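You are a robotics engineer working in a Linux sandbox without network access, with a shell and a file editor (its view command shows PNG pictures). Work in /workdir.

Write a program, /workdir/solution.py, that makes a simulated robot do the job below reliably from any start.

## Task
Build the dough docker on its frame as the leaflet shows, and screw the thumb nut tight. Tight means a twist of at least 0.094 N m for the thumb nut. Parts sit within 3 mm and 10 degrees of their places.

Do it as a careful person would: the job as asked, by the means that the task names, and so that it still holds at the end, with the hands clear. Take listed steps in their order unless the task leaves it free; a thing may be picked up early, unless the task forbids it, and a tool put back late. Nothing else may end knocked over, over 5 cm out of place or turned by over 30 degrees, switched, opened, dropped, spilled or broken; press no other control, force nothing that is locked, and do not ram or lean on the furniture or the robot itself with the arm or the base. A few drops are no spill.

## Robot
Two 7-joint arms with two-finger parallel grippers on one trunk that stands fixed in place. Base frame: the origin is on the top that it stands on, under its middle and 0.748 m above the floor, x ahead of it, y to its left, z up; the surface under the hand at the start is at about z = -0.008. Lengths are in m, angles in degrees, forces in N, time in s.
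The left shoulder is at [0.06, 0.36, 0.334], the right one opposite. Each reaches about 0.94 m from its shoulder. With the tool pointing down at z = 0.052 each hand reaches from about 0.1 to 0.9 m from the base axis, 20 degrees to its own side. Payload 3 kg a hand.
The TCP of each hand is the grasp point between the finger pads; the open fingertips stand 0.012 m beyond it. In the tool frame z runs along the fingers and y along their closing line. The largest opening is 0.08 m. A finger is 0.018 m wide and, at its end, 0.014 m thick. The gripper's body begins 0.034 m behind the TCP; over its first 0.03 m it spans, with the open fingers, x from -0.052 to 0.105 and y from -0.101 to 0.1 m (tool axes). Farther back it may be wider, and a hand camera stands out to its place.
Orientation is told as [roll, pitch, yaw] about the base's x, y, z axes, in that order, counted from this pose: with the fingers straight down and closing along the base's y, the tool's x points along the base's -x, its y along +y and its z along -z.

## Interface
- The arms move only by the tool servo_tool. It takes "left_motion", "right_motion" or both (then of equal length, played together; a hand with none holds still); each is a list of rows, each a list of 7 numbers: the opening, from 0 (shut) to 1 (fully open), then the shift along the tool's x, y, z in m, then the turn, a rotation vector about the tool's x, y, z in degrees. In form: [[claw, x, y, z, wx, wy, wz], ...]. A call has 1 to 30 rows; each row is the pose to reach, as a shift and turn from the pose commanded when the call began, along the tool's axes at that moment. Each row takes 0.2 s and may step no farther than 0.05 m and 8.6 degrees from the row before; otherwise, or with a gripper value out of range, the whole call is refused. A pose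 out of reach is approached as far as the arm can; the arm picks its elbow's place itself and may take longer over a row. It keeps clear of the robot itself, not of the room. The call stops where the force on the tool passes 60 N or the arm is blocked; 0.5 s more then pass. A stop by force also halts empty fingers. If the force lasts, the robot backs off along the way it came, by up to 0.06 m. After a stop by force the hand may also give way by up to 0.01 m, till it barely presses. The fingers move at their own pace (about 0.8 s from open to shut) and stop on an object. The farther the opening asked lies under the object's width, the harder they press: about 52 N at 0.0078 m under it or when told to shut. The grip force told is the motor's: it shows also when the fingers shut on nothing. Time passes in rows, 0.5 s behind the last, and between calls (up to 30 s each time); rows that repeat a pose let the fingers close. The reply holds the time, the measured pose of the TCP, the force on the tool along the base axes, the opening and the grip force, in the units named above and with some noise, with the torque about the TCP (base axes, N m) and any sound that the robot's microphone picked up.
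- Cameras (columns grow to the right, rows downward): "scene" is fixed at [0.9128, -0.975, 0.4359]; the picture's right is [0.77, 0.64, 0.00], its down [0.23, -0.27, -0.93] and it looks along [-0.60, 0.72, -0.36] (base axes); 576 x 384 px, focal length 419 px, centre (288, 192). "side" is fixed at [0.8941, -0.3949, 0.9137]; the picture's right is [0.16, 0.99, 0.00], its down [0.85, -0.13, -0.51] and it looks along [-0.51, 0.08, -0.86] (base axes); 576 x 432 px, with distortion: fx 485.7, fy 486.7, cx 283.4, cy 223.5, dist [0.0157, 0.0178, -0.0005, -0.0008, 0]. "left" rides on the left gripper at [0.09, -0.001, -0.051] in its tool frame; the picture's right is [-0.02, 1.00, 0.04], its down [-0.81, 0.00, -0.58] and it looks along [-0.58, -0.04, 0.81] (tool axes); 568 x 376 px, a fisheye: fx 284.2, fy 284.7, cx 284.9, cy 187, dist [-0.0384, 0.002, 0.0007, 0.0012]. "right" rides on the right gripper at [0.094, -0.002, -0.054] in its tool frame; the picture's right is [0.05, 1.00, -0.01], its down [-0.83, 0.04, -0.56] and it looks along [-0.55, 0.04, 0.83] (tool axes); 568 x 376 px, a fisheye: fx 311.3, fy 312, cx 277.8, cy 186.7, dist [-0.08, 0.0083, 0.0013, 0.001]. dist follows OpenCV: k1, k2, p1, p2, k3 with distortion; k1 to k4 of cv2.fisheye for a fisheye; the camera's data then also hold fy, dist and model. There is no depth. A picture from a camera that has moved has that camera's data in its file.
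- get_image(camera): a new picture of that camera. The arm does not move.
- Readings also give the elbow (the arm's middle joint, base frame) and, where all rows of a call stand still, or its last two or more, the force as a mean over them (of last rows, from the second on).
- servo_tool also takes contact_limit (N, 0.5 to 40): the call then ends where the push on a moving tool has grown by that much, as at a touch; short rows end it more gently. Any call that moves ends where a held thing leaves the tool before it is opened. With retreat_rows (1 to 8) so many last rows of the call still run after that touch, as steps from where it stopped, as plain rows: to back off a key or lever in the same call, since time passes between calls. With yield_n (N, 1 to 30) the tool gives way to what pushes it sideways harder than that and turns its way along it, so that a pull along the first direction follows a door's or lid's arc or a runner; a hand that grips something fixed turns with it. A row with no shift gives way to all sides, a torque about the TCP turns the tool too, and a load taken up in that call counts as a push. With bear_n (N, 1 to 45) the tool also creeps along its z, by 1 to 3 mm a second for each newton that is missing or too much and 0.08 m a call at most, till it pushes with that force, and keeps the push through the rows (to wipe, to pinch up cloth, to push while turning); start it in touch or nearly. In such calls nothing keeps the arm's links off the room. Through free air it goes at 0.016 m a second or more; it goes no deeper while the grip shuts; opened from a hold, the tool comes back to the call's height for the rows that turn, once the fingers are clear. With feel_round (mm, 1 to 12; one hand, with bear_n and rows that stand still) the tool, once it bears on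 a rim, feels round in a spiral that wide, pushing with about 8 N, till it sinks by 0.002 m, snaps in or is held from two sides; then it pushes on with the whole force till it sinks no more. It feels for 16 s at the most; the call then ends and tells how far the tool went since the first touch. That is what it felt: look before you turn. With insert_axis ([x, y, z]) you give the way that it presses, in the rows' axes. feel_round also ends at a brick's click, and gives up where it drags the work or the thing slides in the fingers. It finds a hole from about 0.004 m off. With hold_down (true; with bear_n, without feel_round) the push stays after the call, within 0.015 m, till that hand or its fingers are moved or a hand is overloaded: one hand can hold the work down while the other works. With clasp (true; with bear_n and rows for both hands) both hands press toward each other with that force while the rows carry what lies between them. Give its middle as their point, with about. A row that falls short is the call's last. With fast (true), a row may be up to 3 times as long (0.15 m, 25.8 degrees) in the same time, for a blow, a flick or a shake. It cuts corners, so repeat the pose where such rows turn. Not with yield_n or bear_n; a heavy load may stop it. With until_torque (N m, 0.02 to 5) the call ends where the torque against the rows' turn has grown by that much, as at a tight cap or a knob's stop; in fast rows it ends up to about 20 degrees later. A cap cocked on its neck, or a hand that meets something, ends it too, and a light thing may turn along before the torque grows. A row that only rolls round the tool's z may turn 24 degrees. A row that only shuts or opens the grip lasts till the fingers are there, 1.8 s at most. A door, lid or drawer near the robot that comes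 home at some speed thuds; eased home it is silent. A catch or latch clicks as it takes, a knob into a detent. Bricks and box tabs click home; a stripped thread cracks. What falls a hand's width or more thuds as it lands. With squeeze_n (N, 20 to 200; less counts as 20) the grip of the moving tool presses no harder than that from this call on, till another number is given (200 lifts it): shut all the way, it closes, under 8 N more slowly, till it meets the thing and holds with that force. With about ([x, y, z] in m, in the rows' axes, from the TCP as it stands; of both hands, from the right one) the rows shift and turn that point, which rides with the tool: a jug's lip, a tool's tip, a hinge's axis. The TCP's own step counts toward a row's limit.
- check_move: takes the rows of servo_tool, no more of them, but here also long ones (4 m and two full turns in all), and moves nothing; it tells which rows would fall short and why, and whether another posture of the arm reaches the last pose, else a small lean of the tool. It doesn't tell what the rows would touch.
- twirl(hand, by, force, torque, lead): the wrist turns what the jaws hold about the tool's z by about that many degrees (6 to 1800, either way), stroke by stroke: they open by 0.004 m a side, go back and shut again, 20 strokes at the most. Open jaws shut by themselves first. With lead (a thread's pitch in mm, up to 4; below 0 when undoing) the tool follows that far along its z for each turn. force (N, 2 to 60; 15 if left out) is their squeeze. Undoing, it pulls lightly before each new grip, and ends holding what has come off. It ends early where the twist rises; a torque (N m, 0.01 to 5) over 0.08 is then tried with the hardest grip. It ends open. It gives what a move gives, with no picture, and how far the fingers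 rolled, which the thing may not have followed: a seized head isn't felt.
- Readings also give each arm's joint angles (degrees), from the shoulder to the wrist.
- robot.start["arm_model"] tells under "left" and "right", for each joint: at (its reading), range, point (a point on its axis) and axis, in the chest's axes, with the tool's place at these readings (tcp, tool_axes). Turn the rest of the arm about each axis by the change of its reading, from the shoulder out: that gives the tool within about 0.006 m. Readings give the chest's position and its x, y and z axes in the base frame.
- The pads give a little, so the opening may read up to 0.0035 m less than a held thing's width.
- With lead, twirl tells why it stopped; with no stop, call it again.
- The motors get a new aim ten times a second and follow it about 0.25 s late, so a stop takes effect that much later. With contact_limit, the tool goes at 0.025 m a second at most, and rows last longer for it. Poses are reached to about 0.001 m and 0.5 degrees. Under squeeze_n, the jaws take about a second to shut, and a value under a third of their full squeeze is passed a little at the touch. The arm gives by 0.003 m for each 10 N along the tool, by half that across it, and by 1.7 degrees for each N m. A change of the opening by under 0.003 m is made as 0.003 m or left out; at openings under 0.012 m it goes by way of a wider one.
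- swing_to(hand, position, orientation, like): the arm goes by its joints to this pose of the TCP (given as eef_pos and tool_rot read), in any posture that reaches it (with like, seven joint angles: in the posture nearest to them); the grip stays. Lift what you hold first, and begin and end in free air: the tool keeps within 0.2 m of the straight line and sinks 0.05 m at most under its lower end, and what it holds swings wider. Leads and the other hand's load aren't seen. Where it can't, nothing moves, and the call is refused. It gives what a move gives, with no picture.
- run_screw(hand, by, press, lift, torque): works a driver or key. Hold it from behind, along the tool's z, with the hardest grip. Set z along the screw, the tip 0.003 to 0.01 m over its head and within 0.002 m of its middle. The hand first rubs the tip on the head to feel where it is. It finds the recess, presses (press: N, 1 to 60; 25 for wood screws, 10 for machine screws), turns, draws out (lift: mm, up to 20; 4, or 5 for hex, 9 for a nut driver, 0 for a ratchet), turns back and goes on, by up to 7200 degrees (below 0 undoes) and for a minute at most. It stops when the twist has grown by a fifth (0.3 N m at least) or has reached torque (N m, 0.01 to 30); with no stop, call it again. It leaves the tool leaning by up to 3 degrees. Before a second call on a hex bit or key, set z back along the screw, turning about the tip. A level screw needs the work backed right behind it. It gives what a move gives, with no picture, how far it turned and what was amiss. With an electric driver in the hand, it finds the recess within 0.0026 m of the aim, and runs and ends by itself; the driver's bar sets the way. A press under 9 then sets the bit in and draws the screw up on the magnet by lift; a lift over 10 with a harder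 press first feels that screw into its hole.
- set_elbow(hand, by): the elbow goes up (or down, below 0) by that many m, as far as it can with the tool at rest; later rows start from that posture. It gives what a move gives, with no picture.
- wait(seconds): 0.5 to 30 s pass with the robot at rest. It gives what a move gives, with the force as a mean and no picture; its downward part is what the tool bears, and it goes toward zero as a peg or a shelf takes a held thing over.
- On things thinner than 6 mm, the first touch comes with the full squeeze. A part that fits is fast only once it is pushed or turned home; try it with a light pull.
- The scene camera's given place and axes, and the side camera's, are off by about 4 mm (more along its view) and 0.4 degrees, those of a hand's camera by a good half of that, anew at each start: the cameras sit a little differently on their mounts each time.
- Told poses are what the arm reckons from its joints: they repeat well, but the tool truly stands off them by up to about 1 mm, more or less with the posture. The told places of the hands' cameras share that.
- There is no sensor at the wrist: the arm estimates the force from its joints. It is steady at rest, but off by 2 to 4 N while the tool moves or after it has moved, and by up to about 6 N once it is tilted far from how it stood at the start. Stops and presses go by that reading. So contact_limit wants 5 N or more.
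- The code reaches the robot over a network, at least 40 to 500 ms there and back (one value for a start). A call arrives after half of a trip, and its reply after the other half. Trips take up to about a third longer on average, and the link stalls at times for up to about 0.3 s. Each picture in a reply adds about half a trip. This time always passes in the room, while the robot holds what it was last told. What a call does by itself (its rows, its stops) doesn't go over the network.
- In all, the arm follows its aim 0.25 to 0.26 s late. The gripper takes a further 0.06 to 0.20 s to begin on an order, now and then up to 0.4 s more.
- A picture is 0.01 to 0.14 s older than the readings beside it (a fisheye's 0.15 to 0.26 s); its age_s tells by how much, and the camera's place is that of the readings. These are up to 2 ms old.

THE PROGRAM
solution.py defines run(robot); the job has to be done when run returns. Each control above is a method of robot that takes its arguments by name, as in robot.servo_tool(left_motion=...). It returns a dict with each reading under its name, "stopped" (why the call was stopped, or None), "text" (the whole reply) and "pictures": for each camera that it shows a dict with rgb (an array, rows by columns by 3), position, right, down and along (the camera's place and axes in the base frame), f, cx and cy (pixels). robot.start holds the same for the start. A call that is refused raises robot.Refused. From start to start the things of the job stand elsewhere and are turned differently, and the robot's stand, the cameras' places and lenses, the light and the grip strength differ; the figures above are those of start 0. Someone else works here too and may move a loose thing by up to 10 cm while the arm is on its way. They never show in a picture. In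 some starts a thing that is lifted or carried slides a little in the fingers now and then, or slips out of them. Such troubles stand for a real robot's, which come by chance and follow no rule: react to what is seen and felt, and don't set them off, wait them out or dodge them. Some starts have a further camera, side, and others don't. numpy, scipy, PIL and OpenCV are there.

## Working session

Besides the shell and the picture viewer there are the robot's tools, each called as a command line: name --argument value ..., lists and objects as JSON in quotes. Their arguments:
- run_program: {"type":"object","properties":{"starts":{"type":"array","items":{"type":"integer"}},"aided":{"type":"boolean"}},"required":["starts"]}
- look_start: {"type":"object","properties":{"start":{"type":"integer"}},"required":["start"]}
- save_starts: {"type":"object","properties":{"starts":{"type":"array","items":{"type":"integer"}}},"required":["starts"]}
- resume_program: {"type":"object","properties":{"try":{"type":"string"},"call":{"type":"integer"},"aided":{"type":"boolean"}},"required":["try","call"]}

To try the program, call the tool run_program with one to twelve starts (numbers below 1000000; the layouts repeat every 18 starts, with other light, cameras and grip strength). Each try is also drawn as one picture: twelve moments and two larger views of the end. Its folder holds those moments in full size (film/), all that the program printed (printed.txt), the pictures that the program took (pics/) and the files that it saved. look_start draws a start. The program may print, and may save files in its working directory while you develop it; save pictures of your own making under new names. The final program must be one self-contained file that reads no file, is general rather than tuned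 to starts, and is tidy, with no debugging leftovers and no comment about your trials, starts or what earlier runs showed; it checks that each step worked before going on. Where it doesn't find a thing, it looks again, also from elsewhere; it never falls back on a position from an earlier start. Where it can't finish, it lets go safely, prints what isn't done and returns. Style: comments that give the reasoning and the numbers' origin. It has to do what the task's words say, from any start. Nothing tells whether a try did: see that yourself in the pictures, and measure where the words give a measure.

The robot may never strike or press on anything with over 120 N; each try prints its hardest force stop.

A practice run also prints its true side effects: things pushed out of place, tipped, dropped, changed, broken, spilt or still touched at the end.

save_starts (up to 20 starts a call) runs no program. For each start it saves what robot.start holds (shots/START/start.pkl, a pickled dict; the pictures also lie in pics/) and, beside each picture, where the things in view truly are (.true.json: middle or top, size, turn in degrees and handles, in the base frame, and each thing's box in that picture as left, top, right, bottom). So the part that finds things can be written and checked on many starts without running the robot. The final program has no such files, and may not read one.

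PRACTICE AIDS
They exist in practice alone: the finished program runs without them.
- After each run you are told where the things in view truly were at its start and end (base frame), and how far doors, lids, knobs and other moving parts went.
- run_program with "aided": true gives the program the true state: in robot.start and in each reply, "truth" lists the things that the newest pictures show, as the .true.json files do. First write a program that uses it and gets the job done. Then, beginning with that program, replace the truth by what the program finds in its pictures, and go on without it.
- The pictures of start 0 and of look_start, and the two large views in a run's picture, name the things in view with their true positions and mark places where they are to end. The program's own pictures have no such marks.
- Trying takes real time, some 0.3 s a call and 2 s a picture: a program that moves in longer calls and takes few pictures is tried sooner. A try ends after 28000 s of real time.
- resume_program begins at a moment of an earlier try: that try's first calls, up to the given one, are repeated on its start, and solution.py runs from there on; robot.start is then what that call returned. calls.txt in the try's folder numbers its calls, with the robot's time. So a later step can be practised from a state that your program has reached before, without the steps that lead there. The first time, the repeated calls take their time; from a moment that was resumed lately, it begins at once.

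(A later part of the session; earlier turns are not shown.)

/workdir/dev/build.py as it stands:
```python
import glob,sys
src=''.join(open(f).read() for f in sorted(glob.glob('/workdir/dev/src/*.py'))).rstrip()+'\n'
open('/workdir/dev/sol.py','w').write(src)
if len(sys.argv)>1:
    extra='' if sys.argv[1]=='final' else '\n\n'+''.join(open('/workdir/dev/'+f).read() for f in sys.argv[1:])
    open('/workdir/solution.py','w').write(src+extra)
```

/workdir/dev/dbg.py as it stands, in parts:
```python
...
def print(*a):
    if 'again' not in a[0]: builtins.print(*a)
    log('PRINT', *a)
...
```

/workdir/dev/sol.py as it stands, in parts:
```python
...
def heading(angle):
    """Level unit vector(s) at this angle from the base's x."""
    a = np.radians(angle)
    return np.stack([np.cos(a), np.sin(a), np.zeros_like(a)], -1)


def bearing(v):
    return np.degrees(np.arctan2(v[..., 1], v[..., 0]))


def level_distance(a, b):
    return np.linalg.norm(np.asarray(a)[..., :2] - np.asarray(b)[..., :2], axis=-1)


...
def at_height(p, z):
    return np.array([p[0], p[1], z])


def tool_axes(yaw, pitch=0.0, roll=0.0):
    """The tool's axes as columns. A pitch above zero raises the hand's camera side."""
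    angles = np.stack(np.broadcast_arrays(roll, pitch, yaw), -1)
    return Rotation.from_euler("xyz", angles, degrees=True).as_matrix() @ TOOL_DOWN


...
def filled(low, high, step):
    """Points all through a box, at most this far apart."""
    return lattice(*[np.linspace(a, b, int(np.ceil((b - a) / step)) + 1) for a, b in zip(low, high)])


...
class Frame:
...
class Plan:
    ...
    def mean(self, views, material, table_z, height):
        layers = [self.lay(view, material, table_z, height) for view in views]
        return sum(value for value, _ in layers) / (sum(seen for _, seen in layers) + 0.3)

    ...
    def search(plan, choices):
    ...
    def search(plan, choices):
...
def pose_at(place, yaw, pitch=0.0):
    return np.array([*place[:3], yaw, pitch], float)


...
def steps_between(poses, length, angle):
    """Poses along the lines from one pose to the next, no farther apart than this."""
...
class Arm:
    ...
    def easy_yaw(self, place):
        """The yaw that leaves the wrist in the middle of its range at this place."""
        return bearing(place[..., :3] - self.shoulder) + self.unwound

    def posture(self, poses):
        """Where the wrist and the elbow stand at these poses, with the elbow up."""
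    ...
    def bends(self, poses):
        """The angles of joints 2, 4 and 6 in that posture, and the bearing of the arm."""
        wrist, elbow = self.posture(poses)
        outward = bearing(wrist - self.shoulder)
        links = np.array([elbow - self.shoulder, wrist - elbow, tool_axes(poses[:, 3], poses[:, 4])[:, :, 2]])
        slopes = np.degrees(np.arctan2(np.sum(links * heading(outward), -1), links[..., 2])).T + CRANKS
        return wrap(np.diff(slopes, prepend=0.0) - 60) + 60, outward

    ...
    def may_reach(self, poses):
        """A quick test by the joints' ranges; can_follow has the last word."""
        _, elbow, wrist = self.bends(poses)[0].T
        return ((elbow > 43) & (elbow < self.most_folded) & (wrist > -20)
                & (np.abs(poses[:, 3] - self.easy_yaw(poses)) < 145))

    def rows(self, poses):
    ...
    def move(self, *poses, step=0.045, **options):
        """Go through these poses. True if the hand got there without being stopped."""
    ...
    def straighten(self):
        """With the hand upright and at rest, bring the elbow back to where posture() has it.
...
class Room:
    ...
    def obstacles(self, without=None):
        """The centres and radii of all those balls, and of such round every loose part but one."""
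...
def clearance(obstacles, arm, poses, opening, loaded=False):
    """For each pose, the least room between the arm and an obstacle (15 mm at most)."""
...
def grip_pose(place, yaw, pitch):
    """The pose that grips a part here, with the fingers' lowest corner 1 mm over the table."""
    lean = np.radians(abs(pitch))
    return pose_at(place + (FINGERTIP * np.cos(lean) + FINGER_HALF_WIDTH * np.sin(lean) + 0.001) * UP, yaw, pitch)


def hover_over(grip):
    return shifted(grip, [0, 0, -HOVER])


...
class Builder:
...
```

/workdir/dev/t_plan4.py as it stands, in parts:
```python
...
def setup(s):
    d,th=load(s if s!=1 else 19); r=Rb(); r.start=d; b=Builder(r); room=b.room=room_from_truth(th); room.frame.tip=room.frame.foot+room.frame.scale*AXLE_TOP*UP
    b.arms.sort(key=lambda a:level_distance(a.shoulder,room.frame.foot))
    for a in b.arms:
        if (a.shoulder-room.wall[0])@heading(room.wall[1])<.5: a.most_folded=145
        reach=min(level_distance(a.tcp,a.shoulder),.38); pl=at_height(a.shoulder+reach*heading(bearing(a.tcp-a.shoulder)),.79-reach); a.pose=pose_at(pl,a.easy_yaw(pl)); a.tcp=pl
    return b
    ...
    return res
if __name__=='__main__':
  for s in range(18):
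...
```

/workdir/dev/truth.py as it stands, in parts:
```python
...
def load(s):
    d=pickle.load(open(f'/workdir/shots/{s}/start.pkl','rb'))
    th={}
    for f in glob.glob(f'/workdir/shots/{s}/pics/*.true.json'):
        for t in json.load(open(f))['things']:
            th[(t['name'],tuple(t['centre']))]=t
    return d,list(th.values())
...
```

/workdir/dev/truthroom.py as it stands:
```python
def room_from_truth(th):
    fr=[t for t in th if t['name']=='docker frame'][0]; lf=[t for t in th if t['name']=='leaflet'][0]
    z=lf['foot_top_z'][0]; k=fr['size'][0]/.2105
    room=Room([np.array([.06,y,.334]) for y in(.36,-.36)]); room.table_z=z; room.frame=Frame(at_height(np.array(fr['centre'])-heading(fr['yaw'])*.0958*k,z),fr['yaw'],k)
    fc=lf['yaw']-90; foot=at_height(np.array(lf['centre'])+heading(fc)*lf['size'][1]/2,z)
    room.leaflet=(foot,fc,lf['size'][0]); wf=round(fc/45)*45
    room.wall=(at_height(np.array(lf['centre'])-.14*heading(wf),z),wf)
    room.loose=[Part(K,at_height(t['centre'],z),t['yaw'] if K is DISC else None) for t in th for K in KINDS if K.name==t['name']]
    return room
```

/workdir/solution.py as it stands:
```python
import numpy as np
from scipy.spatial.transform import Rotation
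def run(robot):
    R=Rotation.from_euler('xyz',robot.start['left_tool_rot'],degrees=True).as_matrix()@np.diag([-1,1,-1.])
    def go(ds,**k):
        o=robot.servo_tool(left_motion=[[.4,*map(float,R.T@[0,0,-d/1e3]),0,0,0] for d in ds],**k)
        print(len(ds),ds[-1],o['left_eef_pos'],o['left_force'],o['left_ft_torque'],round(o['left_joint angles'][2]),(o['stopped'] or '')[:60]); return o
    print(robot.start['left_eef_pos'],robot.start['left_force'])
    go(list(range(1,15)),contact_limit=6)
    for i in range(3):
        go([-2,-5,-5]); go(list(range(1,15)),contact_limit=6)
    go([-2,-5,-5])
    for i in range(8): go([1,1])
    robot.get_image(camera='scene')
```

```bash
cd /workdir/dev; grep -n "ADD\|reach \|PRINT" ../runs/022_start138/log.txt | grep -v check | cut -c1-130 | tail -22; grep "check" ../runs/022_start138/log.txt | tail -150 | cut -d' ' -f5- | cut -c1-230 | sed 's/[0-9.]\+/N/g' | sort | uniq -c | sort -rn | head -5; grep "reach.* \[.\{0,3\}[0-9][0-9]\.[0-9 ] -2[01]" ../runs/022_start1*/log.txt | cut -c1-150 | head
```

```text
176:[366 634] ADD 6 spacer
177:[369 640] reach spacer right [ 474.  -107.9   10.8] [54.8  0. ] aside 0 spare 15.0
185:[389 674] ADD 7 spiked disc
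187:[393 682] reach spiked disc right [ 658.  -378.    11.1] [54.8  0. ] aside 0 spare 15.0
189:[396 685] reach spiked disc right [ 659.1 -379.9   11.1] [55.5  0. ] aside 0 spare 15.0
197:[416 720] ADD 8 spacer
198:[419 726] reach spacer right [ 534.9 -360.    13.9] [39.8 43. ] aside 0 spare 12.7
202:[434 754] reach spacer right [ 596.5 -309.4   11.2] [84.8  0. ] aside 0 spare 15.0
212:[455 790] ADD 9 spiked disc
214:[459 798] reach spiked disc right [ 633.5 -475.1   10.9] [54.8  0. ] aside 0 spare 15.0
216:[462 801] reach spiked disc right [ 632.6 -473.6   10.9] [48.2  0. ] aside 0 spare 15.0
224:[483 837] ADD 10 spacer
225:[486 843] reach spacer right [ 557.6 -480.    11.1] [69.8  0. ] aside 0 spare 15.0
233:[506 878] ADD 11 spiked disc
256:[528 878] PRINT Trying again: no hand can get at the spiked disc.
279:[550 878] PRINT Trying again: no hand can get at the spiked disc.
397:[856 1351] PRINT Trying again: no hand can get at the spiked disc.
411:[869 1351] PRINT Trying again: no hand can get at the spiked disc.
425:[882 1351] PRINT Trying again: no hand can get at the spiked disc.
439:[895 1351] PRINT Trying again: no hand can get at the spiked disc.
453:[908 1351] PRINT Trying again: no hand can get at the spiked disc.
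454:[908 1351] PRINT Not done: no spiked disc was found that a hand can pick up. Still to be fitted: spiked disc, end bush, thumb 
     30 check right hand would fall short: row N (row N: the arm would meet the robot's body; short by N m and N degrees; no clear posture reaches the last pose from here; it does with the tool turned by [-N, -N, N] degree
     17 check right hand would fall short: row N (row N: the arm would meet the robot's body; short by N m and N degrees; no clear posture reaches the last pose from here; it does with the tool turned by [-N, -N, -N] degree
     12 check right hand would fall short: row N (row N: the arm would meet the robot's body; short by N m and N degrees; no clear posture reaches the last pose from here; it does with the tool turned by [-N, N, N] degrees 
     12 check right hand would fall short: row N (row N: the arm would meet the robot's body; short by N m and N degrees; no clear posture reaches the last pose from here; it does with the tool turned by [-N, -N, N] degrees
     10 check right hand would fall short: row N, N (row N: the arm would meet the robot's body; short by N m and N degrees; no clear posture reaches the last pose from here; it does with the tool turned by [-N, -N, -N] d
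../runs/022_start126/log.txt:[43 86] reach spacer right [ 440.  -215.6    7.9] [47.7 43. ] aside 0 spare 8.4
../runs/022_start126/log.txt:[572 957] reach thumb nut right [ 218.  -209.7    7.9] [77.7 29. ] aside 0 spare 15.0
../runs/022_start136/log.txt:[186 293] reach spiked disc right [466.  -21.8   4.6] [54.6  0. ] aside 7 spare 10.0
../runs/022_start138/log.txt:[307 547] reach spiked disc right [  52.  -201.9   13.6] [39.8 43. ] aside 0 spare 12.0
../runs/022_start139/log.txt:[84 161] reach spiked disc right [ 435.7 -200.1   12.9] [69.1  8. ] aside 0 spare 14.4
```

```bash
cd /workdir; ls runs/022_start138 runs/022_start138/film | head -40
```

```text
runs/022_start138:
calls.txt
film
film.png
log.txt
pics
printed.txt
rec.pkl
solution.py
states.pkl

runs/022_start138/film:
00_0s.png
01_51s.png
02_95s.png
03_153s.png
04_237s.png
05_330s.png
06_508s.png
07_662s.png
08_817s.png
09_1007s.png
10_1175s.png
11_1404s.png
```

```bash
cd /workdir/dev; awk -F'[][ ]' '$2>=296 && $2<=345' ../runs/022_start138/log.txt | cut -c1-200 | sed 's/right hand would fall short//; s/no clear posture reaches the last pose from here; it does with the tool turned/../' | head -40
```

```text
[297 526] stacked [ 356.1 -238.6   67.7] k 0.983 share 0.84 spacer true-fit [-0.1 -0.4  1.3] tilt 0 dz -1.8 yaw 0.0
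[297 526] ADD 5 spiked disc
[303 538]   ELBOW right 0.253 [-41.0, -88.6, 18.0, 155.8, 19.2, 111.5, -45.6]
[304 540]   swing
[305 543]   ELBOW right 0.152 [24.5, -41.3, 45.1, 163.3, 35.2, 54.4, -0.8]
[306 545]   swing
[307 547] reach spiked disc right [  52.  -201.9   13.6] [39.8 43. ] aside 0 spare 12.0
[308 547] part [  51.1 -204.7   -2.6] k 0.972 share 0.74 spiked disc true-fit [ 0.9  0.7 -0.4] tilt 0 dyaw -0.2
[309 547]   check : row 2 (row 2: the arm would meet the robot's body; short by 0.024 m and 0.0 degrees; no clear posture reaches the last pose from here; it does with the t
[310 547]   check : row 7 (row 7: the arm would meet the robot's body; short by 0.024 m and 0.0 degrees; no clear posture reaches the last pose from here; it does with the t
[311 547]   check : row 10 (row 10: the arm would meet the robot's body; short by 0.024 m and 0.0 degrees; no clear posture reaches the last pose from here; it does with the
[312 547]   check : row 11 (row 11: the arm would meet the robot's body; short by 0.022 m and 0.0 degrees; no clear posture reaches the last pose from here; it does with the
[313 547]   check : row 11 (row 11: the arm would meet the robot's body; short by 0.027 m and 0.0 degrees; no clear posture reaches the last pose from here; it does with the
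[314 547]   check : row 11 (row 11: the arm would meet the robot's body; short by 0.02 m and 0.0 degrees; no clear posture reaches the last pose from here; it does with the 
[315 547]   check : row 2 (row 2: the arm would meet the robot's body; short by 0.03 m and 0.0 degrees; no clear posture reaches the last pose from here; it does with the to
[316 547]   check : row 7 (row 7: the arm would meet the robot's body; short by 0.03 m and 0.0 degrees; no clear posture reaches the last pose from here; it does with the to
[317 547]   check : row 10 (row 10: the arm would meet the robot's body; short by 0.03 m and 0.0 degrees; no clear posture reaches the last pose from here; it does with the 
[318 547]   check : row 10 (row 10: the arm would meet the robot's body; short by 0.019 m and 0.0 degrees; no clear posture reaches the last pose from here; it does with the
[319 547]   check : row 11 (row 11: the arm would meet the robot's body; short by 0.019 m and 0.0 degrees; no clear posture reaches the last pose from here; it does with the
[320 547]   check : row 11 (row 11: the arm would meet the robot's body; short by 0.025 m and 0.0 degrees; no clear posture reaches the last pose from here; it does with the
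[321 547]   check : row 10 (row 10: the arm would meet the robot's body; short by 0.031 m and 0.0 degrees; no clear posture reaches the last pose from here; it does with the
[322 547]   check : row 11 (row 11: the arm would meet the robot's body; short by 0.031 m and 0.0 degrees; no clear posture reaches the last pose from here; it does with the
[322 547] PRINT Trying again: no hand can get at the spiked disc.
[325 566] reach spiked disc right [155.5   6.9  13.3] [54.8 22. ] aside 0 spare 15.0
[326 566] part [138.   -0.   -2.6] k 0.980 share 0.73 spiked disc true-fit [ 1.   0.  -0.4] tilt 0 dyaw -0.1
[328 570] reach spiked disc right [138.   -0.   13.6] [60.1 29. ] aside 0 spare 15.0
[329 570] part [138.2  -0.1  -2.6] k 0.980 share 0.78 spiked disc true-fit [ 0.8  0.1 -0.4] tilt 0 dyaw -0.1
[331 577]   servo_tool {'contact_limit': 6} [138.2   0.9  12.9] F [1.5, 0.3, 1.1] T [-0.03, 0.21, 0.02] w 0.066 touch
[338 590]   servo_tool {'contact_limit': 6} [203.1  39.5  13.8] F [1.4, -0.6, 2.4] T [0.25, 0.12, -0.01] w 0.0498 touch
[343 596] reach spiked disc right [203.2  38.7  11.1] [69.8  0. ] aside 0 spare 7.5
[344 596] part [203.6  38.3  -2.3] k 0.975 share 0.78 spiked disc true-fit [ 0.4  0.7 -0.7] tilt 0 dyaw 0.7
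```

View /workdir/runs/022_start138/film/11_1404s.png

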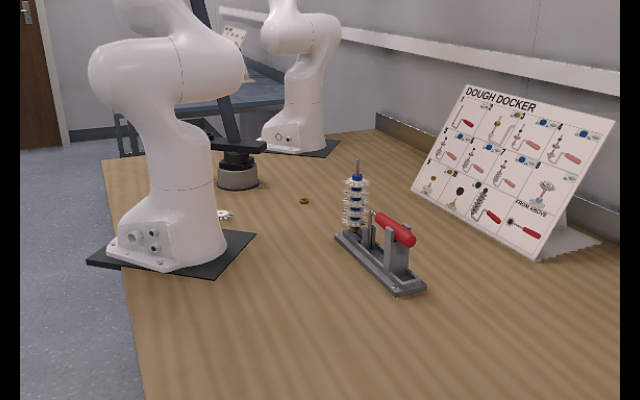

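```bash
cd /workdir/dev; cat > t_near.py <<'E'
from t_plan4 import *
for s in range(18):
    b=setup(s)
    print(s,b.arms[0].side,np.round(b.room.frame.foot[:2],2),[tuple(np.round(p.place[:2],3).tolist()) for p in b.room.loose if np.hypot(*p.place[:2])<.23])
E
python3 t_near.py; cat x_short.py
```

```text
0 right [ 0.37 -0.22] [(0.056, -0.202), (0.154, 0.028)]
1 left [0.41 0.18] [(0.175, 0.117), (0.103, 0.168)]
2 right [ 0.39 -0.17] [(0.118, -0.063)]
3 left [0.43 0.2 ] [(0.109, 0.135)]
4 right [ 0.35 -0.12] [(0.184, 0.006), (0.124, -0.188), (0.121, -0.08)]
5 left [0.39 0.22] [(0.223, 0.008)]
6 right [ 0.33 -0.16] [(0.174, 0.102), (0.143, -0.025)]
7 left [0.4  0.34] []
8 left [0.43 0.18] [(0.209, 0.026), (0.018, 0.144)]
9 right [ 0.44 -0.22] [(0.189, 0.024)]
10 right [ 0.28 -0.05] [(0.161, 0.105), (0.096, 0.172), (0.144, -0.01)]
11 right [ 0.42 -0.19] [(0.21, 0.029)]
12 right [ 0.36 -0.24] [(0.139, 0.0), (0.052, -0.204), (0.2, -0.074)]
13 right [ 0.35 -0.28] [(0.225, 0.014)]
14 left [0.48 0.28] [(0.066, 0.105)]
15 right [ 0.39 -0.19] [(0.109, -0.054)]
16 right [ 0.34 -0.16] [(0.067, -0.174), (0.06, 0.083)]
17 right [ 0.39 -0.16] [(0.217, 0.017), (0.146, -0.106)]
STACK[1:] = []
```

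```bash
cd /workdir/dev; cat > x_body.py <<'E'

import pickle
def run(robot):
    b = Builder(robot); room = b.room; room.table_z = -0.006
    room.frame = Frame(np.array([3., 0, 0]), 0, 1.0); room.leaflet = (np.array([3., 1, 0]), 0, .3); room.wall = (np.array([5., 0, 0]), 180)
    left, arm = b.arms
    rng = np.random.default_rng(int(robot.start['pictures']['scene']['rgb'].sum()))
    for a in b.arms:
        pl = at_height(a.shoulder + .36 * heading(bearing(a.tcp - a.shoulder)), .43); a.move(pose_at(pl, a.pose[3])); a.straighten()
    pl = at_height(left.shoulder + .3 * heading(-45), .62); left.move(pose_at(pl, left.easy_yaw(pl))); left.straighten()
    pl = at_height(arm.shoulder + .36 * heading(20), .3); arm.move(pose_at(pl, arm.easy_yaw(pl))); arm.straighten()
    places = [(.056, -.202), (.103, -.168), (.118, -.063), (.109, -.135), (.124, -.188), (.143, -.025), (.018, -.144), (.066, -.105), (.109, -.054), (.067, -.174), (.06, -.083), (.06, .083), (.11, .054)]
    out = []; ob = room.obstacles(); t0 = time.time()
    while len(out) < 700 and time.time() - t0 < 500:
        p = np.array([*places[rng.integers(len(places))], room.table_z])
        g = grip_pose(p, arm.easy_yaw(p) + rng.uniform(-145, 145), rng.uniform(-25, 43)); w = np.linspace(g, hover_over(g), 3)
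        arm.opening = .05
        if not arm.may_reach(w).all() or clearance(ob, arm, w, .05).min() < 0: continue
        reach = np.clip(level_distance(p, arm.shoulder), .32, .76); top = at_height(arm.shoulder + reach * heading(min(bearing(p - arm.shoulder), 60)), .23)
        way = [pose_at(top, np.clip(g[3], arm.easy_yaw(top) - 140, arm.easy_yaw(top) + 140)), hover_over(g), g]
        steps = steps_between([arm.pose, *way], .12, 45)
        out.append((g, len(steps), robot.check_move(**arm.rows(steps))['text']))
    pickle.dump(out, open('body.pkl', 'wb')); print(len(out))
E
python3 build.py x_body.py
```

```text
(no output)
```

run_program --starts '[0,18]' --aided true

```text
start 0: the program ran to its end; ended at 112 s after 704 calls; force stops 0; side effects: none; picture: runs/024_start0/film.png
truly, at the start (base frame, m): end bush middle [0.317, -0.448, -0.004], turned 95.0 degrees; spiked disc middle [0.587, -0.561, -0.003], turned 28.0 degrees; spacer middle [0.435, -0.219, -0.003], turned 34.0 degrees; spiked disc middle [0.279, 0.019, -0.003], turned -107.0 degrees; spacer middle [0.056, -0.202, -0.003], turned -129.0 degrees; spiked disc middle [0.154, 0.028, -0.003], turned -106.0 degrees; spacer middle [0.375, -0.415, -0.003], turned 46.0 degrees; spiked disc middle [0.546, -0.235, -0.003], turned -8.0 degrees; spacer middle [0.329, -0.361, -0.003], turned -158.0 degrees; spiked disc middle [0.364, -0.137, -0.003], turned 54.0 degrees; spacer middle [0.665, -0.52, -0.003], turned -127.0 degrees; spiked disc middle [0.281, -0.126, -0.003], turned -72.0 degrees; end bush middle [0.379, -0.311, -0.004], turned -104.0 degrees; thumb nut middle [0.217, -0.211, 0.002], turned -175.0 degrees; docker frame middle [0.438, -0.287, 0.083],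 turned -43.0 degrees; leaflet middle [0.687, -0.055, 0.125], turned -40.0 degrees
truly, at the end (base frame, m): end bush middle [0.317, -0.448, -0.004], turned 95.0 degrees; spiked disc middle [0.587, -0.561, -0.003], turned 28.0 degrees; spacer middle [0.435, -0.219, -0.003], turned 34.0 degrees; spiked disc middle [0.279, 0.019, -0.003], turned -107.0 degrees; spacer middle [0.056, -0.202, -0.003], turned -129.0 degrees; spiked disc middle [0.154, 0.028, -0.003], turned -106.0 degrees; spacer middle [0.375, -0.415, -0.003], turned 46.0 degrees; spiked disc middle [0.546, -0.235, -0.003], turned -8.0 degrees; spacer middle [0.329, -0.361, -0.003], turned -158.0 degrees; spiked disc middle [0.364, -0.137, -0.003], turned 54.0 degrees; spacer middle [0.665, -0.52, -0.003], turned -127.0 degrees; spiked disc middle [0.281, -0.126, -0.003], turned -72.0 degrees; end bush middle [0.379, -0.311, -0.004], turned -104.0 degrees; thumb nut middle [0.217, -0.211, 0.002], turned -175.0 degrees; docker frame middle [0.438, -0.287, 0.083], turned -43.0 degrees; leaflet middle [0.687, -0.055, 0.125], turned -40.0 degrees
700

start 18: the program ran to its end; ended at 237 s after 704 calls; force stops 0; side effects: none; picture: runs/024_start18/film.png
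truly, at the start (base frame, m): end bush middle [0.317, -0.448, -0.004], turned 95.0 degrees; spiked disc middle [0.587, -0.561, -0.003], turned 28.0 degrees; spacer middle [0.435, -0.219, -0.003], turned 34.0 degrees; spiked disc middle [0.279, 0.019, -0.003], turned -107.0 degrees; spacer middle [0.056, -0.202, -0.003], turned -129.0 degrees; spiked disc middle [0.154, 0.028, -0.003], turned -106.0 degrees; spacer middle [0.375, -0.415, -0.003], turned 46.0 degrees; spiked disc middle [0.546, -0.235, -0.003], turned -8.0 degrees; spacer middle [0.329, -0.361, -0.003], turned -158.0 degrees; spiked disc middle [0.364, -0.137, -0.003], turned 54.0 degrees; spacer middle [0.665, -0.52, -0.003], turned -127.0 degrees; spiked disc middle [0.281, -0.126, -0.003], turned -72.0 degrees; end bush middle [0.379, -0.311, -0.004], turned -104.0 degrees; thumb nut middle [0.217, -0.211, 0.002], turned -175.0 degrees; docker frame middle [0.438, -0.287, 0.083], turned -43.0 degrees; leaflet middle [0.687, -0.055, 0.125], turned -40.0 degrees
truly, at the end (base frame, m): end bush middle [0.317, -0.448, -0.004], turned 95.0 degrees; spiked disc middle [0.587, -0.561, -0.003], turned 28.0 degrees; spacer middle [0.435, -0.219, -0.003], turned 34.0 degrees; spiked disc middle [0.279, 0.019, -0.003], turned -107.0 degrees; spacer middle [0.056, -0.202, -0.003], turned -129.0 degrees; spiked disc middle [0.154, 0.028, -0.003], turned -106.0 degrees; spacer middle [0.375, -0.415, -0.003], turned 46.0 degrees; spiked disc middle [0.546, -0.235, -0.003], turned -8.0 degrees; spacer middle [0.329, -0.361, -0.003], turned -158.0 degrees; spiked disc middle [0.364, -0.137, -0.003], turned 54.0 degrees; spacer middle [0.665, -0.52, -0.003], turned -127.0 degrees; spiked disc middle [0.281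, -0.126, -0.003], turned -72.0 degrees; end bush middle [0.379, -0.311, -0.004], turned -104.0 degrees; thumb nut middle [0.217, -0.211, 0.002], turned -175.0 degrees; docker frame middle [0.438, -0.287, 0.083], turned -43.0 degrees; leaflet middle [0.687, -0.055, 0.125], turned -40.0 degrees
700
```

```bash
cd /workdir/dev; cat > t_body.py <<'E'
from t_plan4 import *; import pickle,re,collections
np.set_printoptions(precision=3,suppress=True,linewidth=200)
D=sum([pickle.load(open(f'../runs/024_start{s}/body.pkl','rb')) for s in (0,18)],[])
def cls(t):
    if 'every row' in t: return 'ok'
    m=re.search(r'\(row \d+: ([^;]*);',t); return m.group(1)+(' /other' if 'another posture' in t else '')
C=[cls(t) for _,_,t in D]
G=np.array([g for g,_,_ in D]); ok=np.array([c=='ok' for c in C]); body=np.array(["robot's body" in c and 'other' not in c for c in C])
b=setup(0); arm=[a for a in b.arms if a.side=='right'][0]
if __name__=='__main__':
    print(collections.Counter(C))
    for p in np.unique(G[:,:2].round(3),axis=0):
        m=(np.abs(G[:,:2]-p)<.001).all(1); print(p,m.sum(),(ok&m).sum(),(body&m).sum())
    import matplotlib; matplotlib.use('Agg'); import matplotlib.pyplot as P
    f,ax=P.subplots(3,5,figsize=(15,8))
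    for a,p in zip(ax.flat,np.unique(G[:,:2].round(3),axis=0)):
        m=(np.abs(G[:,:2]-p)<.001).all(1); a.scatter(G[m,3],G[m,4],c=np.where(ok[m],'g',np.where(body[m],'r','b')),s=14); a.set_title(str(p))
    P.tight_layout(); P.savefig('../view/a.png',dpi=75)
E
python3 t_body.py
```

```text
Counter({'ok': 1353, "the arm would meet the robot's body": 37, "the arm would meet the robot's body /other": 9, 'joint 4, 7 at its end (1 is at the shoulder) /other': 1})
[ 0.018 -0.144] 23 23 0
[ 0.056 -0.202] 35 15 20
[ 0.06  -0.083] 25 25 0
[0.06  0.083] 28 28 0
[ 0.066 -0.105] 74 67 0
[ 0.067 -0.174] 71 65 6
[ 0.103 -0.168] 122 121 1
[ 0.109 -0.135] 206 204 0
[ 0.109 -0.054] 146 146 0
[0.11  0.054] 56 56 0
[ 0.118 -0.063] 194 194 0
[ 0.124 -0.188] 148 137 10
[ 0.143 -0.025] 272 272 0Traceback (most recent call last):
  File "/workdir/dev/t_body.py", line 14, in <module>
    import matplotlib; matplotlib.use('Agg'); import matplotlib.pyplot as P
    ^^^^^^^^^^^^^^^^^
ModuleNotFoundError: No module named 'matplotlib'
```

```bash
cd /workdir/dev; cat > t_body2.py <<'E'
from t_body import *
B=arm.bends(G)[0]; W,E=arm.posture(G)
for p in ([.056,-.202],[.067,-.174],[.124,-.188]):
    m=np.where((np.abs(G[:,:2]-p)<.001).all(1))[0]; m=m[np.argsort(G[m,3])]; print(p)
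    print(' '.join('%s%.0f/%.0f'%('+' if ok[i] else '-' if body[i] else '?',G[i,3],G[i,4]) for i in m if p[0]<.06 or not ok[i]))
for i in np.where(~ok)[0][::3]: print(G[i],B[i],W[i],C[i][-12:],re.findall(r'short by \S+ m|turned by \[.*?\]',D[i][2]))
print(np.histogram(B[ok,1],bins=range(150,181,3))[0],np.histogram(B[body,1],bins=range(150,181,3))[0])
E
python3 t_body2.py
```

```text
[0.056, -0.202]
-26/38 -29/37 -29/37 -32/35 -32/37 +37/38 +38/37 +39/37 +40/36 +40/38 +41/38 +41/36 +42/40 +45/37 +47/42 -81/27 -84/27 -86/28 -87/30 -88/26 -90/28 +132/36 +132/36 +133/35 +133/32 +134/39 -137/35 -137/36 -138/37 -140/32 -141/39 -142/38 -145/41 -146/38 -147/43
[0.067, -0.174]
-5/42 -5/42 -7/42 -11/43 -13/39 -13/36
[0.124, -0.188]
--12/41 --11/42 --11/43 --9/39 --9/38 --6/40 -146/36 -147/40 -147/38 -153/41 ?245/-19
[ 0.066 -0.105  0.008 89.994  3.685] [ 16.81  173.767  -6.893] [ 0.064 -0.179  0.22 ]  body /other ['short by 0.026 m']
[  0.056  -0.202   0.01  137.526  36.819] [ 16.589 172.979  25.301] [-0.022 -0.193  0.221] robot's body ['short by 0.006 m', 'turned by [-10.0, -11.0, 0.0]']
[ 0.056 -0.202  0.01  90.041 27.545] [ 12.022 175.774  19.747] [ 0.058 -0.184  0.234] robot's body ['short by 0.02 m', 'turned by [-11.0, -9.0, 5.0]']
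[  0.124  -0.188   0.01  -10.505  42.748] [ 24.401 172.394  18.956] [ 0.213 -0.278  0.196] robot's body ['short by 0.023 m', 'turned by [-11.0, 2.0, 10.0]']
[ 0.056 -0.202  0.01  83.883 27.378] [ 12.034 175.948  19.334] [ 0.066 -0.186  0.234] robot's body ['short by 0.024 m', 'turned by [-12.0, -8.0, 5.0]']
[ 0.067 -0.174  0.01   7.083 41.92 ] [ 24.15  172.684  17.6  ] [ 0.177 -0.234  0.197] robot's body ['short by 0.021 m', 'turned by [-11.0, -1.0, 10.0]']
[ 0.124 -0.188  0.01  -6.194 40.346] [ 22.397 172.767  18.621] [ 0.209 -0.267  0.203] robot's body ['short by 0.011 m', 'turned by [-11.0, 1.0, 10.0]']
[ 0.056 -0.202  0.01  85.714 28.305] [ 12.201 175.34   20.73 ] [ 0.064 -0.182  0.234] robot's body ['short by 0.019 m', 'turned by [-11.0, -9.0, 5.0]']
[  0.056  -0.202   0.01  141.245  38.841] [ 17.769 172.249  26.66 ] [-0.031 -0.195  0.217] robot's body ['short by 0.015 m', 'turned by [-9.0, -12.0, 0.0]']
[ 0.066 -0.105  0.008 95.904  5.198] [ 16.219 173.135  -4.192] [ 0.063 -0.174  0.222]  body /other ['short by 0.01 m']
[  0.124  -0.188   0.01  244.774 -19.316] [ 11.968 176.809  10.509] [ 0.123 -0.203  0.234] lder) /other ['short by 0.04 m']
[  0.109  -0.135   0.008 258.808  -7.26 ] [ 15.158 175.903  -3.802] [ 0.096 -0.195  0.225]  body /other ['short by 0.064 m']
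[ 0.124 -0.188  0.01  -9.487 39.14 ] [ 22.482 174.101  15.057] [ 0.202 -0.274  0.203] robot's body ['short by 0.025 m', 'turned by [-11.0, 2.0, 9.0]']
[  0.109  -0.135   0.008 249.483  -7.242] [ 15.194 175.938  -3.949] [ 0.099 -0.196  0.225]  body /other ['short by 0.065 m']
[ 0.056 -0.202  0.01  28.622 37.24 ] [ 18.591 175.253  19.658] [ 0.148 -0.219  0.215] robot's body ['short by 0.018 m', 'turned by [-10.0, -6.0, 9.0]']
[ 0.067 -0.174  0.01  11.292 42.987] [ 23.884 171.151  21.58 ] [ 0.182 -0.223  0.197] robot's body ['short by 0.004 m', 'turned by [-11.0, -2.0, 10.0]']
[ 62  89  88 123 133 137 154 168 221   1] [ 0  0  0  0  0  0  1 18 18  0]
```

```bash
cd /workdir/dev; cat > t_body3.py <<'E'
from t_body import *
B=arm.bends(G)[0]; W,E=arm.posture(G); d=level_distance(W,arm.shoulder)
H=np.array([hover_over(g) for g in G]); 
bins=np.arange(.15,.215,.005)
print(bins); print(np.histogram(d[ok],bins)[0]); print(np.histogram(d[~ok],bins)[0])
for i in np.where(ok&(d<.183))[0][:12]: print(G[i],B[i],W[i],d[i])
E
python3 t_body3.py
```

```text
[0.15  0.155 0.16  0.165 0.17  0.175 0.18  0.185 0.19  0.195 0.2   0.205 0.21 ]
[  0   0   0  52 101  72  63  48  44  51  40  48]
[ 0  0  3 14  9  4 10  5  2  0  0  0]
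[  0.103  -0.168   0.01  202.744 -24.83 ] [ 14.952 175.238  10.333] [ 0.15  -0.211  0.226] 0.17417736425150052
[ 0.018 -0.144  0.009 60.041 12.424] [ 14.535 176.129  -0.282] [ 0.049 -0.192  0.227] 0.1688591254297346
[  0.103  -0.168   0.01  222.57  -18.686] [ 13.155 176.348   7.54 ] [ 0.125 -0.203  0.231] 0.16989100204149835
[ 0.109 -0.135  0.01  18.518 17.137] [ 15.484 174.156   2.311] [ 0.136 -0.196  0.224] 0.18057272892277956
[ 0.018 -0.144  0.009 65.283 14.443] [ 13.971 174.959   3.838] [ 0.049 -0.183  0.229] 0.1779204913460079
[ 0.109 -0.135  0.01  -2.302 26.06 ] [ 18.847 173.805   2.041] [ 0.16  -0.215  0.214] 0.17622564415625927
[  0.109  -0.135   0.009 200.599 -16.339] [ 15.329 174.253   2.046] [ 0.133 -0.195  0.225] 0.18020901593093694
[  0.109  -0.135   0.01  188.418 -18.957] [ 16.489 174.629   0.308] [ 0.141 -0.205  0.221] 0.17537636219761835
[ 0.103 -0.168  0.01   6.737 34.877] [ 19.473 172.876  15.625] [ 0.183 -0.227  0.212] 0.1812690782998469
[ 0.109 -0.135  0.009 25.89  11.818] [ 15.368 175.486  -2.267] [ 0.12  -0.199  0.224] 0.17168289899446218
[  0.124  -0.188   0.01  117.056  27.343] [ 14.457 174.985  14.945] [ 0.065 -0.183  0.227] 0.17684241052138716
[ 0.124 -0.188  0.01  52.71  22.54 ] [ 12.238 175.253  14.681] [ 0.14  -0.2    0.234] 0.1790136718021408
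```

```bash
cd /workdir/dev; cat > t_body3.py <<'E'
from t_body import *
foot=at_height(arm.shoulder,-.006)
def hand(P,R,g):
    ax=tool_axes(*g[3:]); bx=HAND_BOXES; m,h=bx.mean(1),np.abs(bx[:,1]-bx[:,0])/2
    o=np.abs(((P-g[:3])@ax)[:,None]-m)-h; gaps=np.linalg.norm(np.maximum(o,0),axis=2)-R; return gaps.min(0)
for name,P in (('low',foot+filled((-.06,0,.03),(0,0,.09),.03)),('up',filled(foot+.12*UP,arm.shoulder,.03))):
    d=np.array([hand(P,.075,g) for g in G]); bins=np.arange(0,.06,.004); print(name)
    print(np.histogram(d.min(1)[ok],bins)[0]); print(np.histogram(d.min(1)[body],bins)[0])
    print([(int(d[i].argmin()),round(d[i].min()*1e3)) for i in np.where(body)[0]]); print([(int(d[i].argmin()),round(d[i].min()*1e3)) for i in np.where(ok&(d.min(1)<.03))[0]])
E
python3 t_body3.py
```

```text
low
[ 0  0  0  2  8 19 22 26 24 22 35 44 37 45]
[ 3  5 13 12  3  1  0  0  0  0  0  0  0  0]
[(0, 10), (0, 9), (0, 16), (2, 11), (0, 4), (0, 4), (0, 12), (0, 13), (0, 0), (2, 10), (2, 8), (0, 10), (0, 14), (0, 9), (2, 8), (0, 15), (0, 0), (3, 16), (2, 12), (0, 12), (0, 6), (0, 18), (0, 21), (0, 18), (0, 6), (0, 12), (0, 11), (0, 11), (0, 12), (0, 10), (0, 3), (0, 13), (0, 9), (0, 12), (0, 14), (0, 18), (0, 13)]
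[(0, 19), (2, 28), (2, 25), (0, 24), (0, 27), (0, 20), (0, 28), (0, 29), (2, 23), (2, 26), (0, 23), (2, 28), (2, 30), (2, 30), (0, 22), (2, 22), (2, 23), (0, 19), (0, 28), (2, 29), (2, 24), (0, 28), (0, 26), (2, 25), (0, 24), (0, 27), (0, 22), (2, 23), (2, 24), (2, 23), (0, 24), (0, 19), (0, 25), (0, 19), (2, 29), (2, 30), (0, 16), (2, 29), (0, 28), (0, 24), (0, 24), (2, 24), (0, 23), (0, 21), (0, 23), (0, 16), (2, 24), (2, 26), (2, 24), (0, 17), (0, 25), (0, 29), (2, 26), (2, 21), (2, 28), (0, 19), (2, 27), (2, 27), (0, 14), (0, 23), (2, 29), (2, 25), (0, 25), (0, 19)]
up
[ 0  0  0  0  0  1 24 15  8 29 30 24 41 37]
[ 0  3  2  1  0  0  3 14  6  6  2  0  0  0]
[(2, 32), (0, 26), (0, 35), (2, 9), (2, 36), (2, 31), (0, 31), (0, 33), (0, 43), (2, 8), (2, 6), (2, 30), (0, 32), (0, 30), (2, 7), (0, 34), (2, 40), (2, 13), (2, 10), (0, 29), (2, 37), (0, 36), (0, 37), (0, 35), (0, 27), (0, 30), (0, 30), (2, 31), (0, 30), (0, 28), (2, 40), (0, 30), (0, 30), (0, 30), (0, 32), (0, 37), (0, 31)]
[(2, 28), (2, 28), (2, 25), (2, 25), (2, 27), (2, 28), (2, 29), (2, 25), (2, 25), (2, 29), (2, 29), (2, 25), (2, 25), (2, 29), (2, 25), (2, 29), (2, 26), (2, 25), (2, 28), (2, 28), (2, 29), (2, 28), (2, 25), (2, 28), (2, 26), (2, 26), (2, 25), (2, 27), (2, 23), (2, 28), (2, 28), (2, 28), (2, 25), (2, 29), (2, 26)]
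```

```bash
cd /workdir/dev; grep -n -B4 -A3 "145\b.*N\|1[0-9][0-9] N" ../runs/022_start134/log.txt | cut -c1-260 | head -24; cat ed.py; cat t_lag.py
```

```text
154-[363 654] reach spacer left [ 17.7 144.5  13.1] [-66.4  15. ] aside 0 spare 12.0
155-[364 654] part [ 17.5 144.4  -2.2] k 0.957 share 0.89 spacer true-fit [ 0.5 -0.4 -0.8] tilt 0
156-[365 658]   ELBOW left 0.201 [3.2, -32.4, 118.2, 167.6, 83.5, 41.1, -27.9]
157-[366 661]   ELBOW left 0.207 [1.9, -33.7, 120.2, 167.0, 85.2, 41.4, -28.7]
158:[366 661]   servo_tool {'contact_limit': 6} [ 17.8 144.6  11.8] F [-0.8, 1.4, -2.6] T [-0.13, 0.08, -0.09] w 0.033 stops so far: 1, the hardest at 145 N | stopped in row 9 (left hand): the force on the tool passed its limit at 145 N (the readings are from 
159-[367 663]   ELBOW left 0.206 [2.1, -33.5, 119.8, 167.1, 84.7, 41.4, -28.5]
160-[368 665]   ELBOW left 0.206 [2.1, -33.5, 119.8, 167.1, 84.7, 41.4, -28.5]
161-[369 667]   ELBOW left 0.17 [26.0, -28.8, 88.2, 171.2, 64.6, 44.4, -16.1]
--
218-[518 933] held [468.9 192.7 195.3] k 0.950 share 0.86 thumb nut true-fit [ 0.1  0.3 -0.3] tilt 0 exp [ 0.5 -0.  13.3] got [-1.   0.2 13.3] rot [-0.2 -2.9 -0. ]
219-[518 933] tip [435.  180.6 163.9] k 0.944 share 0.84 true-fit [-0.6  0.2  1.1] k 0.945 dyaw -0.0 tilt 1
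220-[520 937] over [-0.2 -0.3 -5.8]
221-[521 941]   servo_tool {'contact_limit': 6} [435.6 180.1 173.8] F [1.3, 0.6, 0.4] T [-0.26, 0.42, -0.1] w 0.0271 touch
222:[522 943]   servo_tool {'bear_n': 8} [436.  180.  173.4] F [-2.7, 1.6, 9.7] T [-0.35, 0.23, -0.01] w 0.0271 stops so far: 1, the hardest at 145 N
223:[523 1007]   twirl {'hand': 'left', 'by': 1800, 'force': 20, 'torque': 0.3, 'lead': 1.25} [435.9 181.6 172.8] F [-1.8, 1.6, -0.7] T [-0.21, 0.03, -0.11] w 0.042 ['fingers rolled'] stops so far: 1, the hardest at 145 N | fingers rolled: 1010.0 | strokes: 7
224-[530 1017] nut [435.5 181.7 157.1] k 0.944 share 0.65 thumb nut true-fit [ 0.5  0.3 -0.1] tilt 0 depth 6.9 TRUE depth 7.0 yaw -137.0 frame yaw -142.0 tilt 0
225:[534 1089]   twirl {'hand': 'left', 'by': 1800, 'force': 20, 'torque': 0.3, 'lead': 1.25} [436.8 181.  166.5] F [-0.7, 1.7, -3.0] T [-0.4, -0.07, -0.15] w 0.0422 ['fingers rolled'] stops so far: 1, the hardest at 145 N | fingers rolled: 1050.0 | strokes: 7
226-[541 1100] nut [435.3 182.4 154. ] k 0.944 share 0.54 thumb nut true-fit [ 0.7 -0.4  0. ] tilt 0 depth 9.9 TRUE depth 10.0 yaw -106.0 frame yaw -142.0 tilt 0
227:[545 1123]   twirl {'hand': 'left', 'by': 1800, 'force': 20, 'torque': 0.3, 'lead': 1.25} [435.2 182.8 167. ] F [-1.6, 1.6, 0.5] T [-0.19, 0.08, 0.14] w 0.042 ['fingers rolled'] stops so far: 1, the hardest at 145 N | fingers rolled: 99.0 | strokes: 3 | st
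228-[552 1133] nut [433.9 183.5 153.8] k 0.944 share 0.66 thumb nut true-fit [ 0.1 -0.5 -0.8] tilt 0 depth 10.1 TRUE depth 11.0 yaw 156.0 frame yaw -141.0 tilt 0
229:[556 1153]   twirl {'hand': 'left', 'by': 1800, 'force': 20, 'torque': 0.3, 'lead': 1.25} [434.4 183.2 166.5] F [-1.0, 3.0, -1.3] T [-0.37, 0.14, -0.06] w 0.0422 ['fingers rolled'] stops so far: 1, the hardest at 145 N | fingers rolled: 2.0 | strokes: 2 | 
230-[563 1160] nut [434.2 182.7 154.1] k 0.944 share 0.66 thumb nut true-fit [ 0.8 -0.7 -1.1] tilt 0 depth 9.9 TRUE depth 11.0 yaw 156.0 frame yaw -141.0 tilt 0
231-[563 1160] PRINT Done: all parts are on the axle, and the thumb nut is tight.
232-[566 1169]   ELBOW left 0.099 [-27.7, -41.0, -16.7, 110.2, -11.6, 109.4, -29.1]
def sub(f,a,b):
    f='/workdir/dev/'+f; s=open(f).read(); assert s.count(a)==1,(f,s.count(a),a); open(f,'w').write(s.replace(a,b))

def between(f,a,b,new):
    s=open(f).read(); i=s.index(a); j=s.index(b,i) if b else len(s); open(f,'w').write(s[:i]+new+s[j:])
from rec import *
np.set_printoptions(precision=2)
for s in (108,110,111,112,114,116,120,125):
    out=[];H=[];ages=[];P=[]
    for n,a,fit in records('018_start%d'%s):
        if n=='measure_tip':
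            v0,v1=a[0]; m=[(np.array(v.picture['position'])-v.tcp)@v.tool for v in (v0,v1)]; sg=np.sign((v1.tcp-v0.tcp)@v1.tool[:,1])
            t,k,_=true_frame(v1); out.append([*((fit.place-t)@v1.tool),sg*m[1][1],sg]); ages.append(v1.picture['age_s'])
        if n=='measure_held':
            v=a[0]; t=thing(v,a[1].name,fit.place); H.append([*((fit.place-at_height(t['centre'],t['foot_top_z'][0]))@v.tool),((fit.place-v.tcp)@v.tool-a[2])[0],fit.scale/1e3])
        if n=='measure_part' and fit.share>.4:
            v=a[0]; t=thing(v,a[1].kind.name,fit.place); P.append([*((fit.place-at_height(t['centre'],t['foot_top_z'][0]))@v.tool),fit.scale/1e3])
    o=np.array(out); print(s,len(o),'tip',np.median(o[:,:3],0)*1e3,'settle %.2f'%((o[o[:,4]>0,3].mean()+o[o[:,4]<0,3].mean())/2*1e3),'age %.2f'%np.mean(ages),'held',np.median(H,0)*1e3/[1,1,1,1,k],'part',np.median(P,0)*1e3/[1,1,1,k],'off',v.offset*1e3)
```

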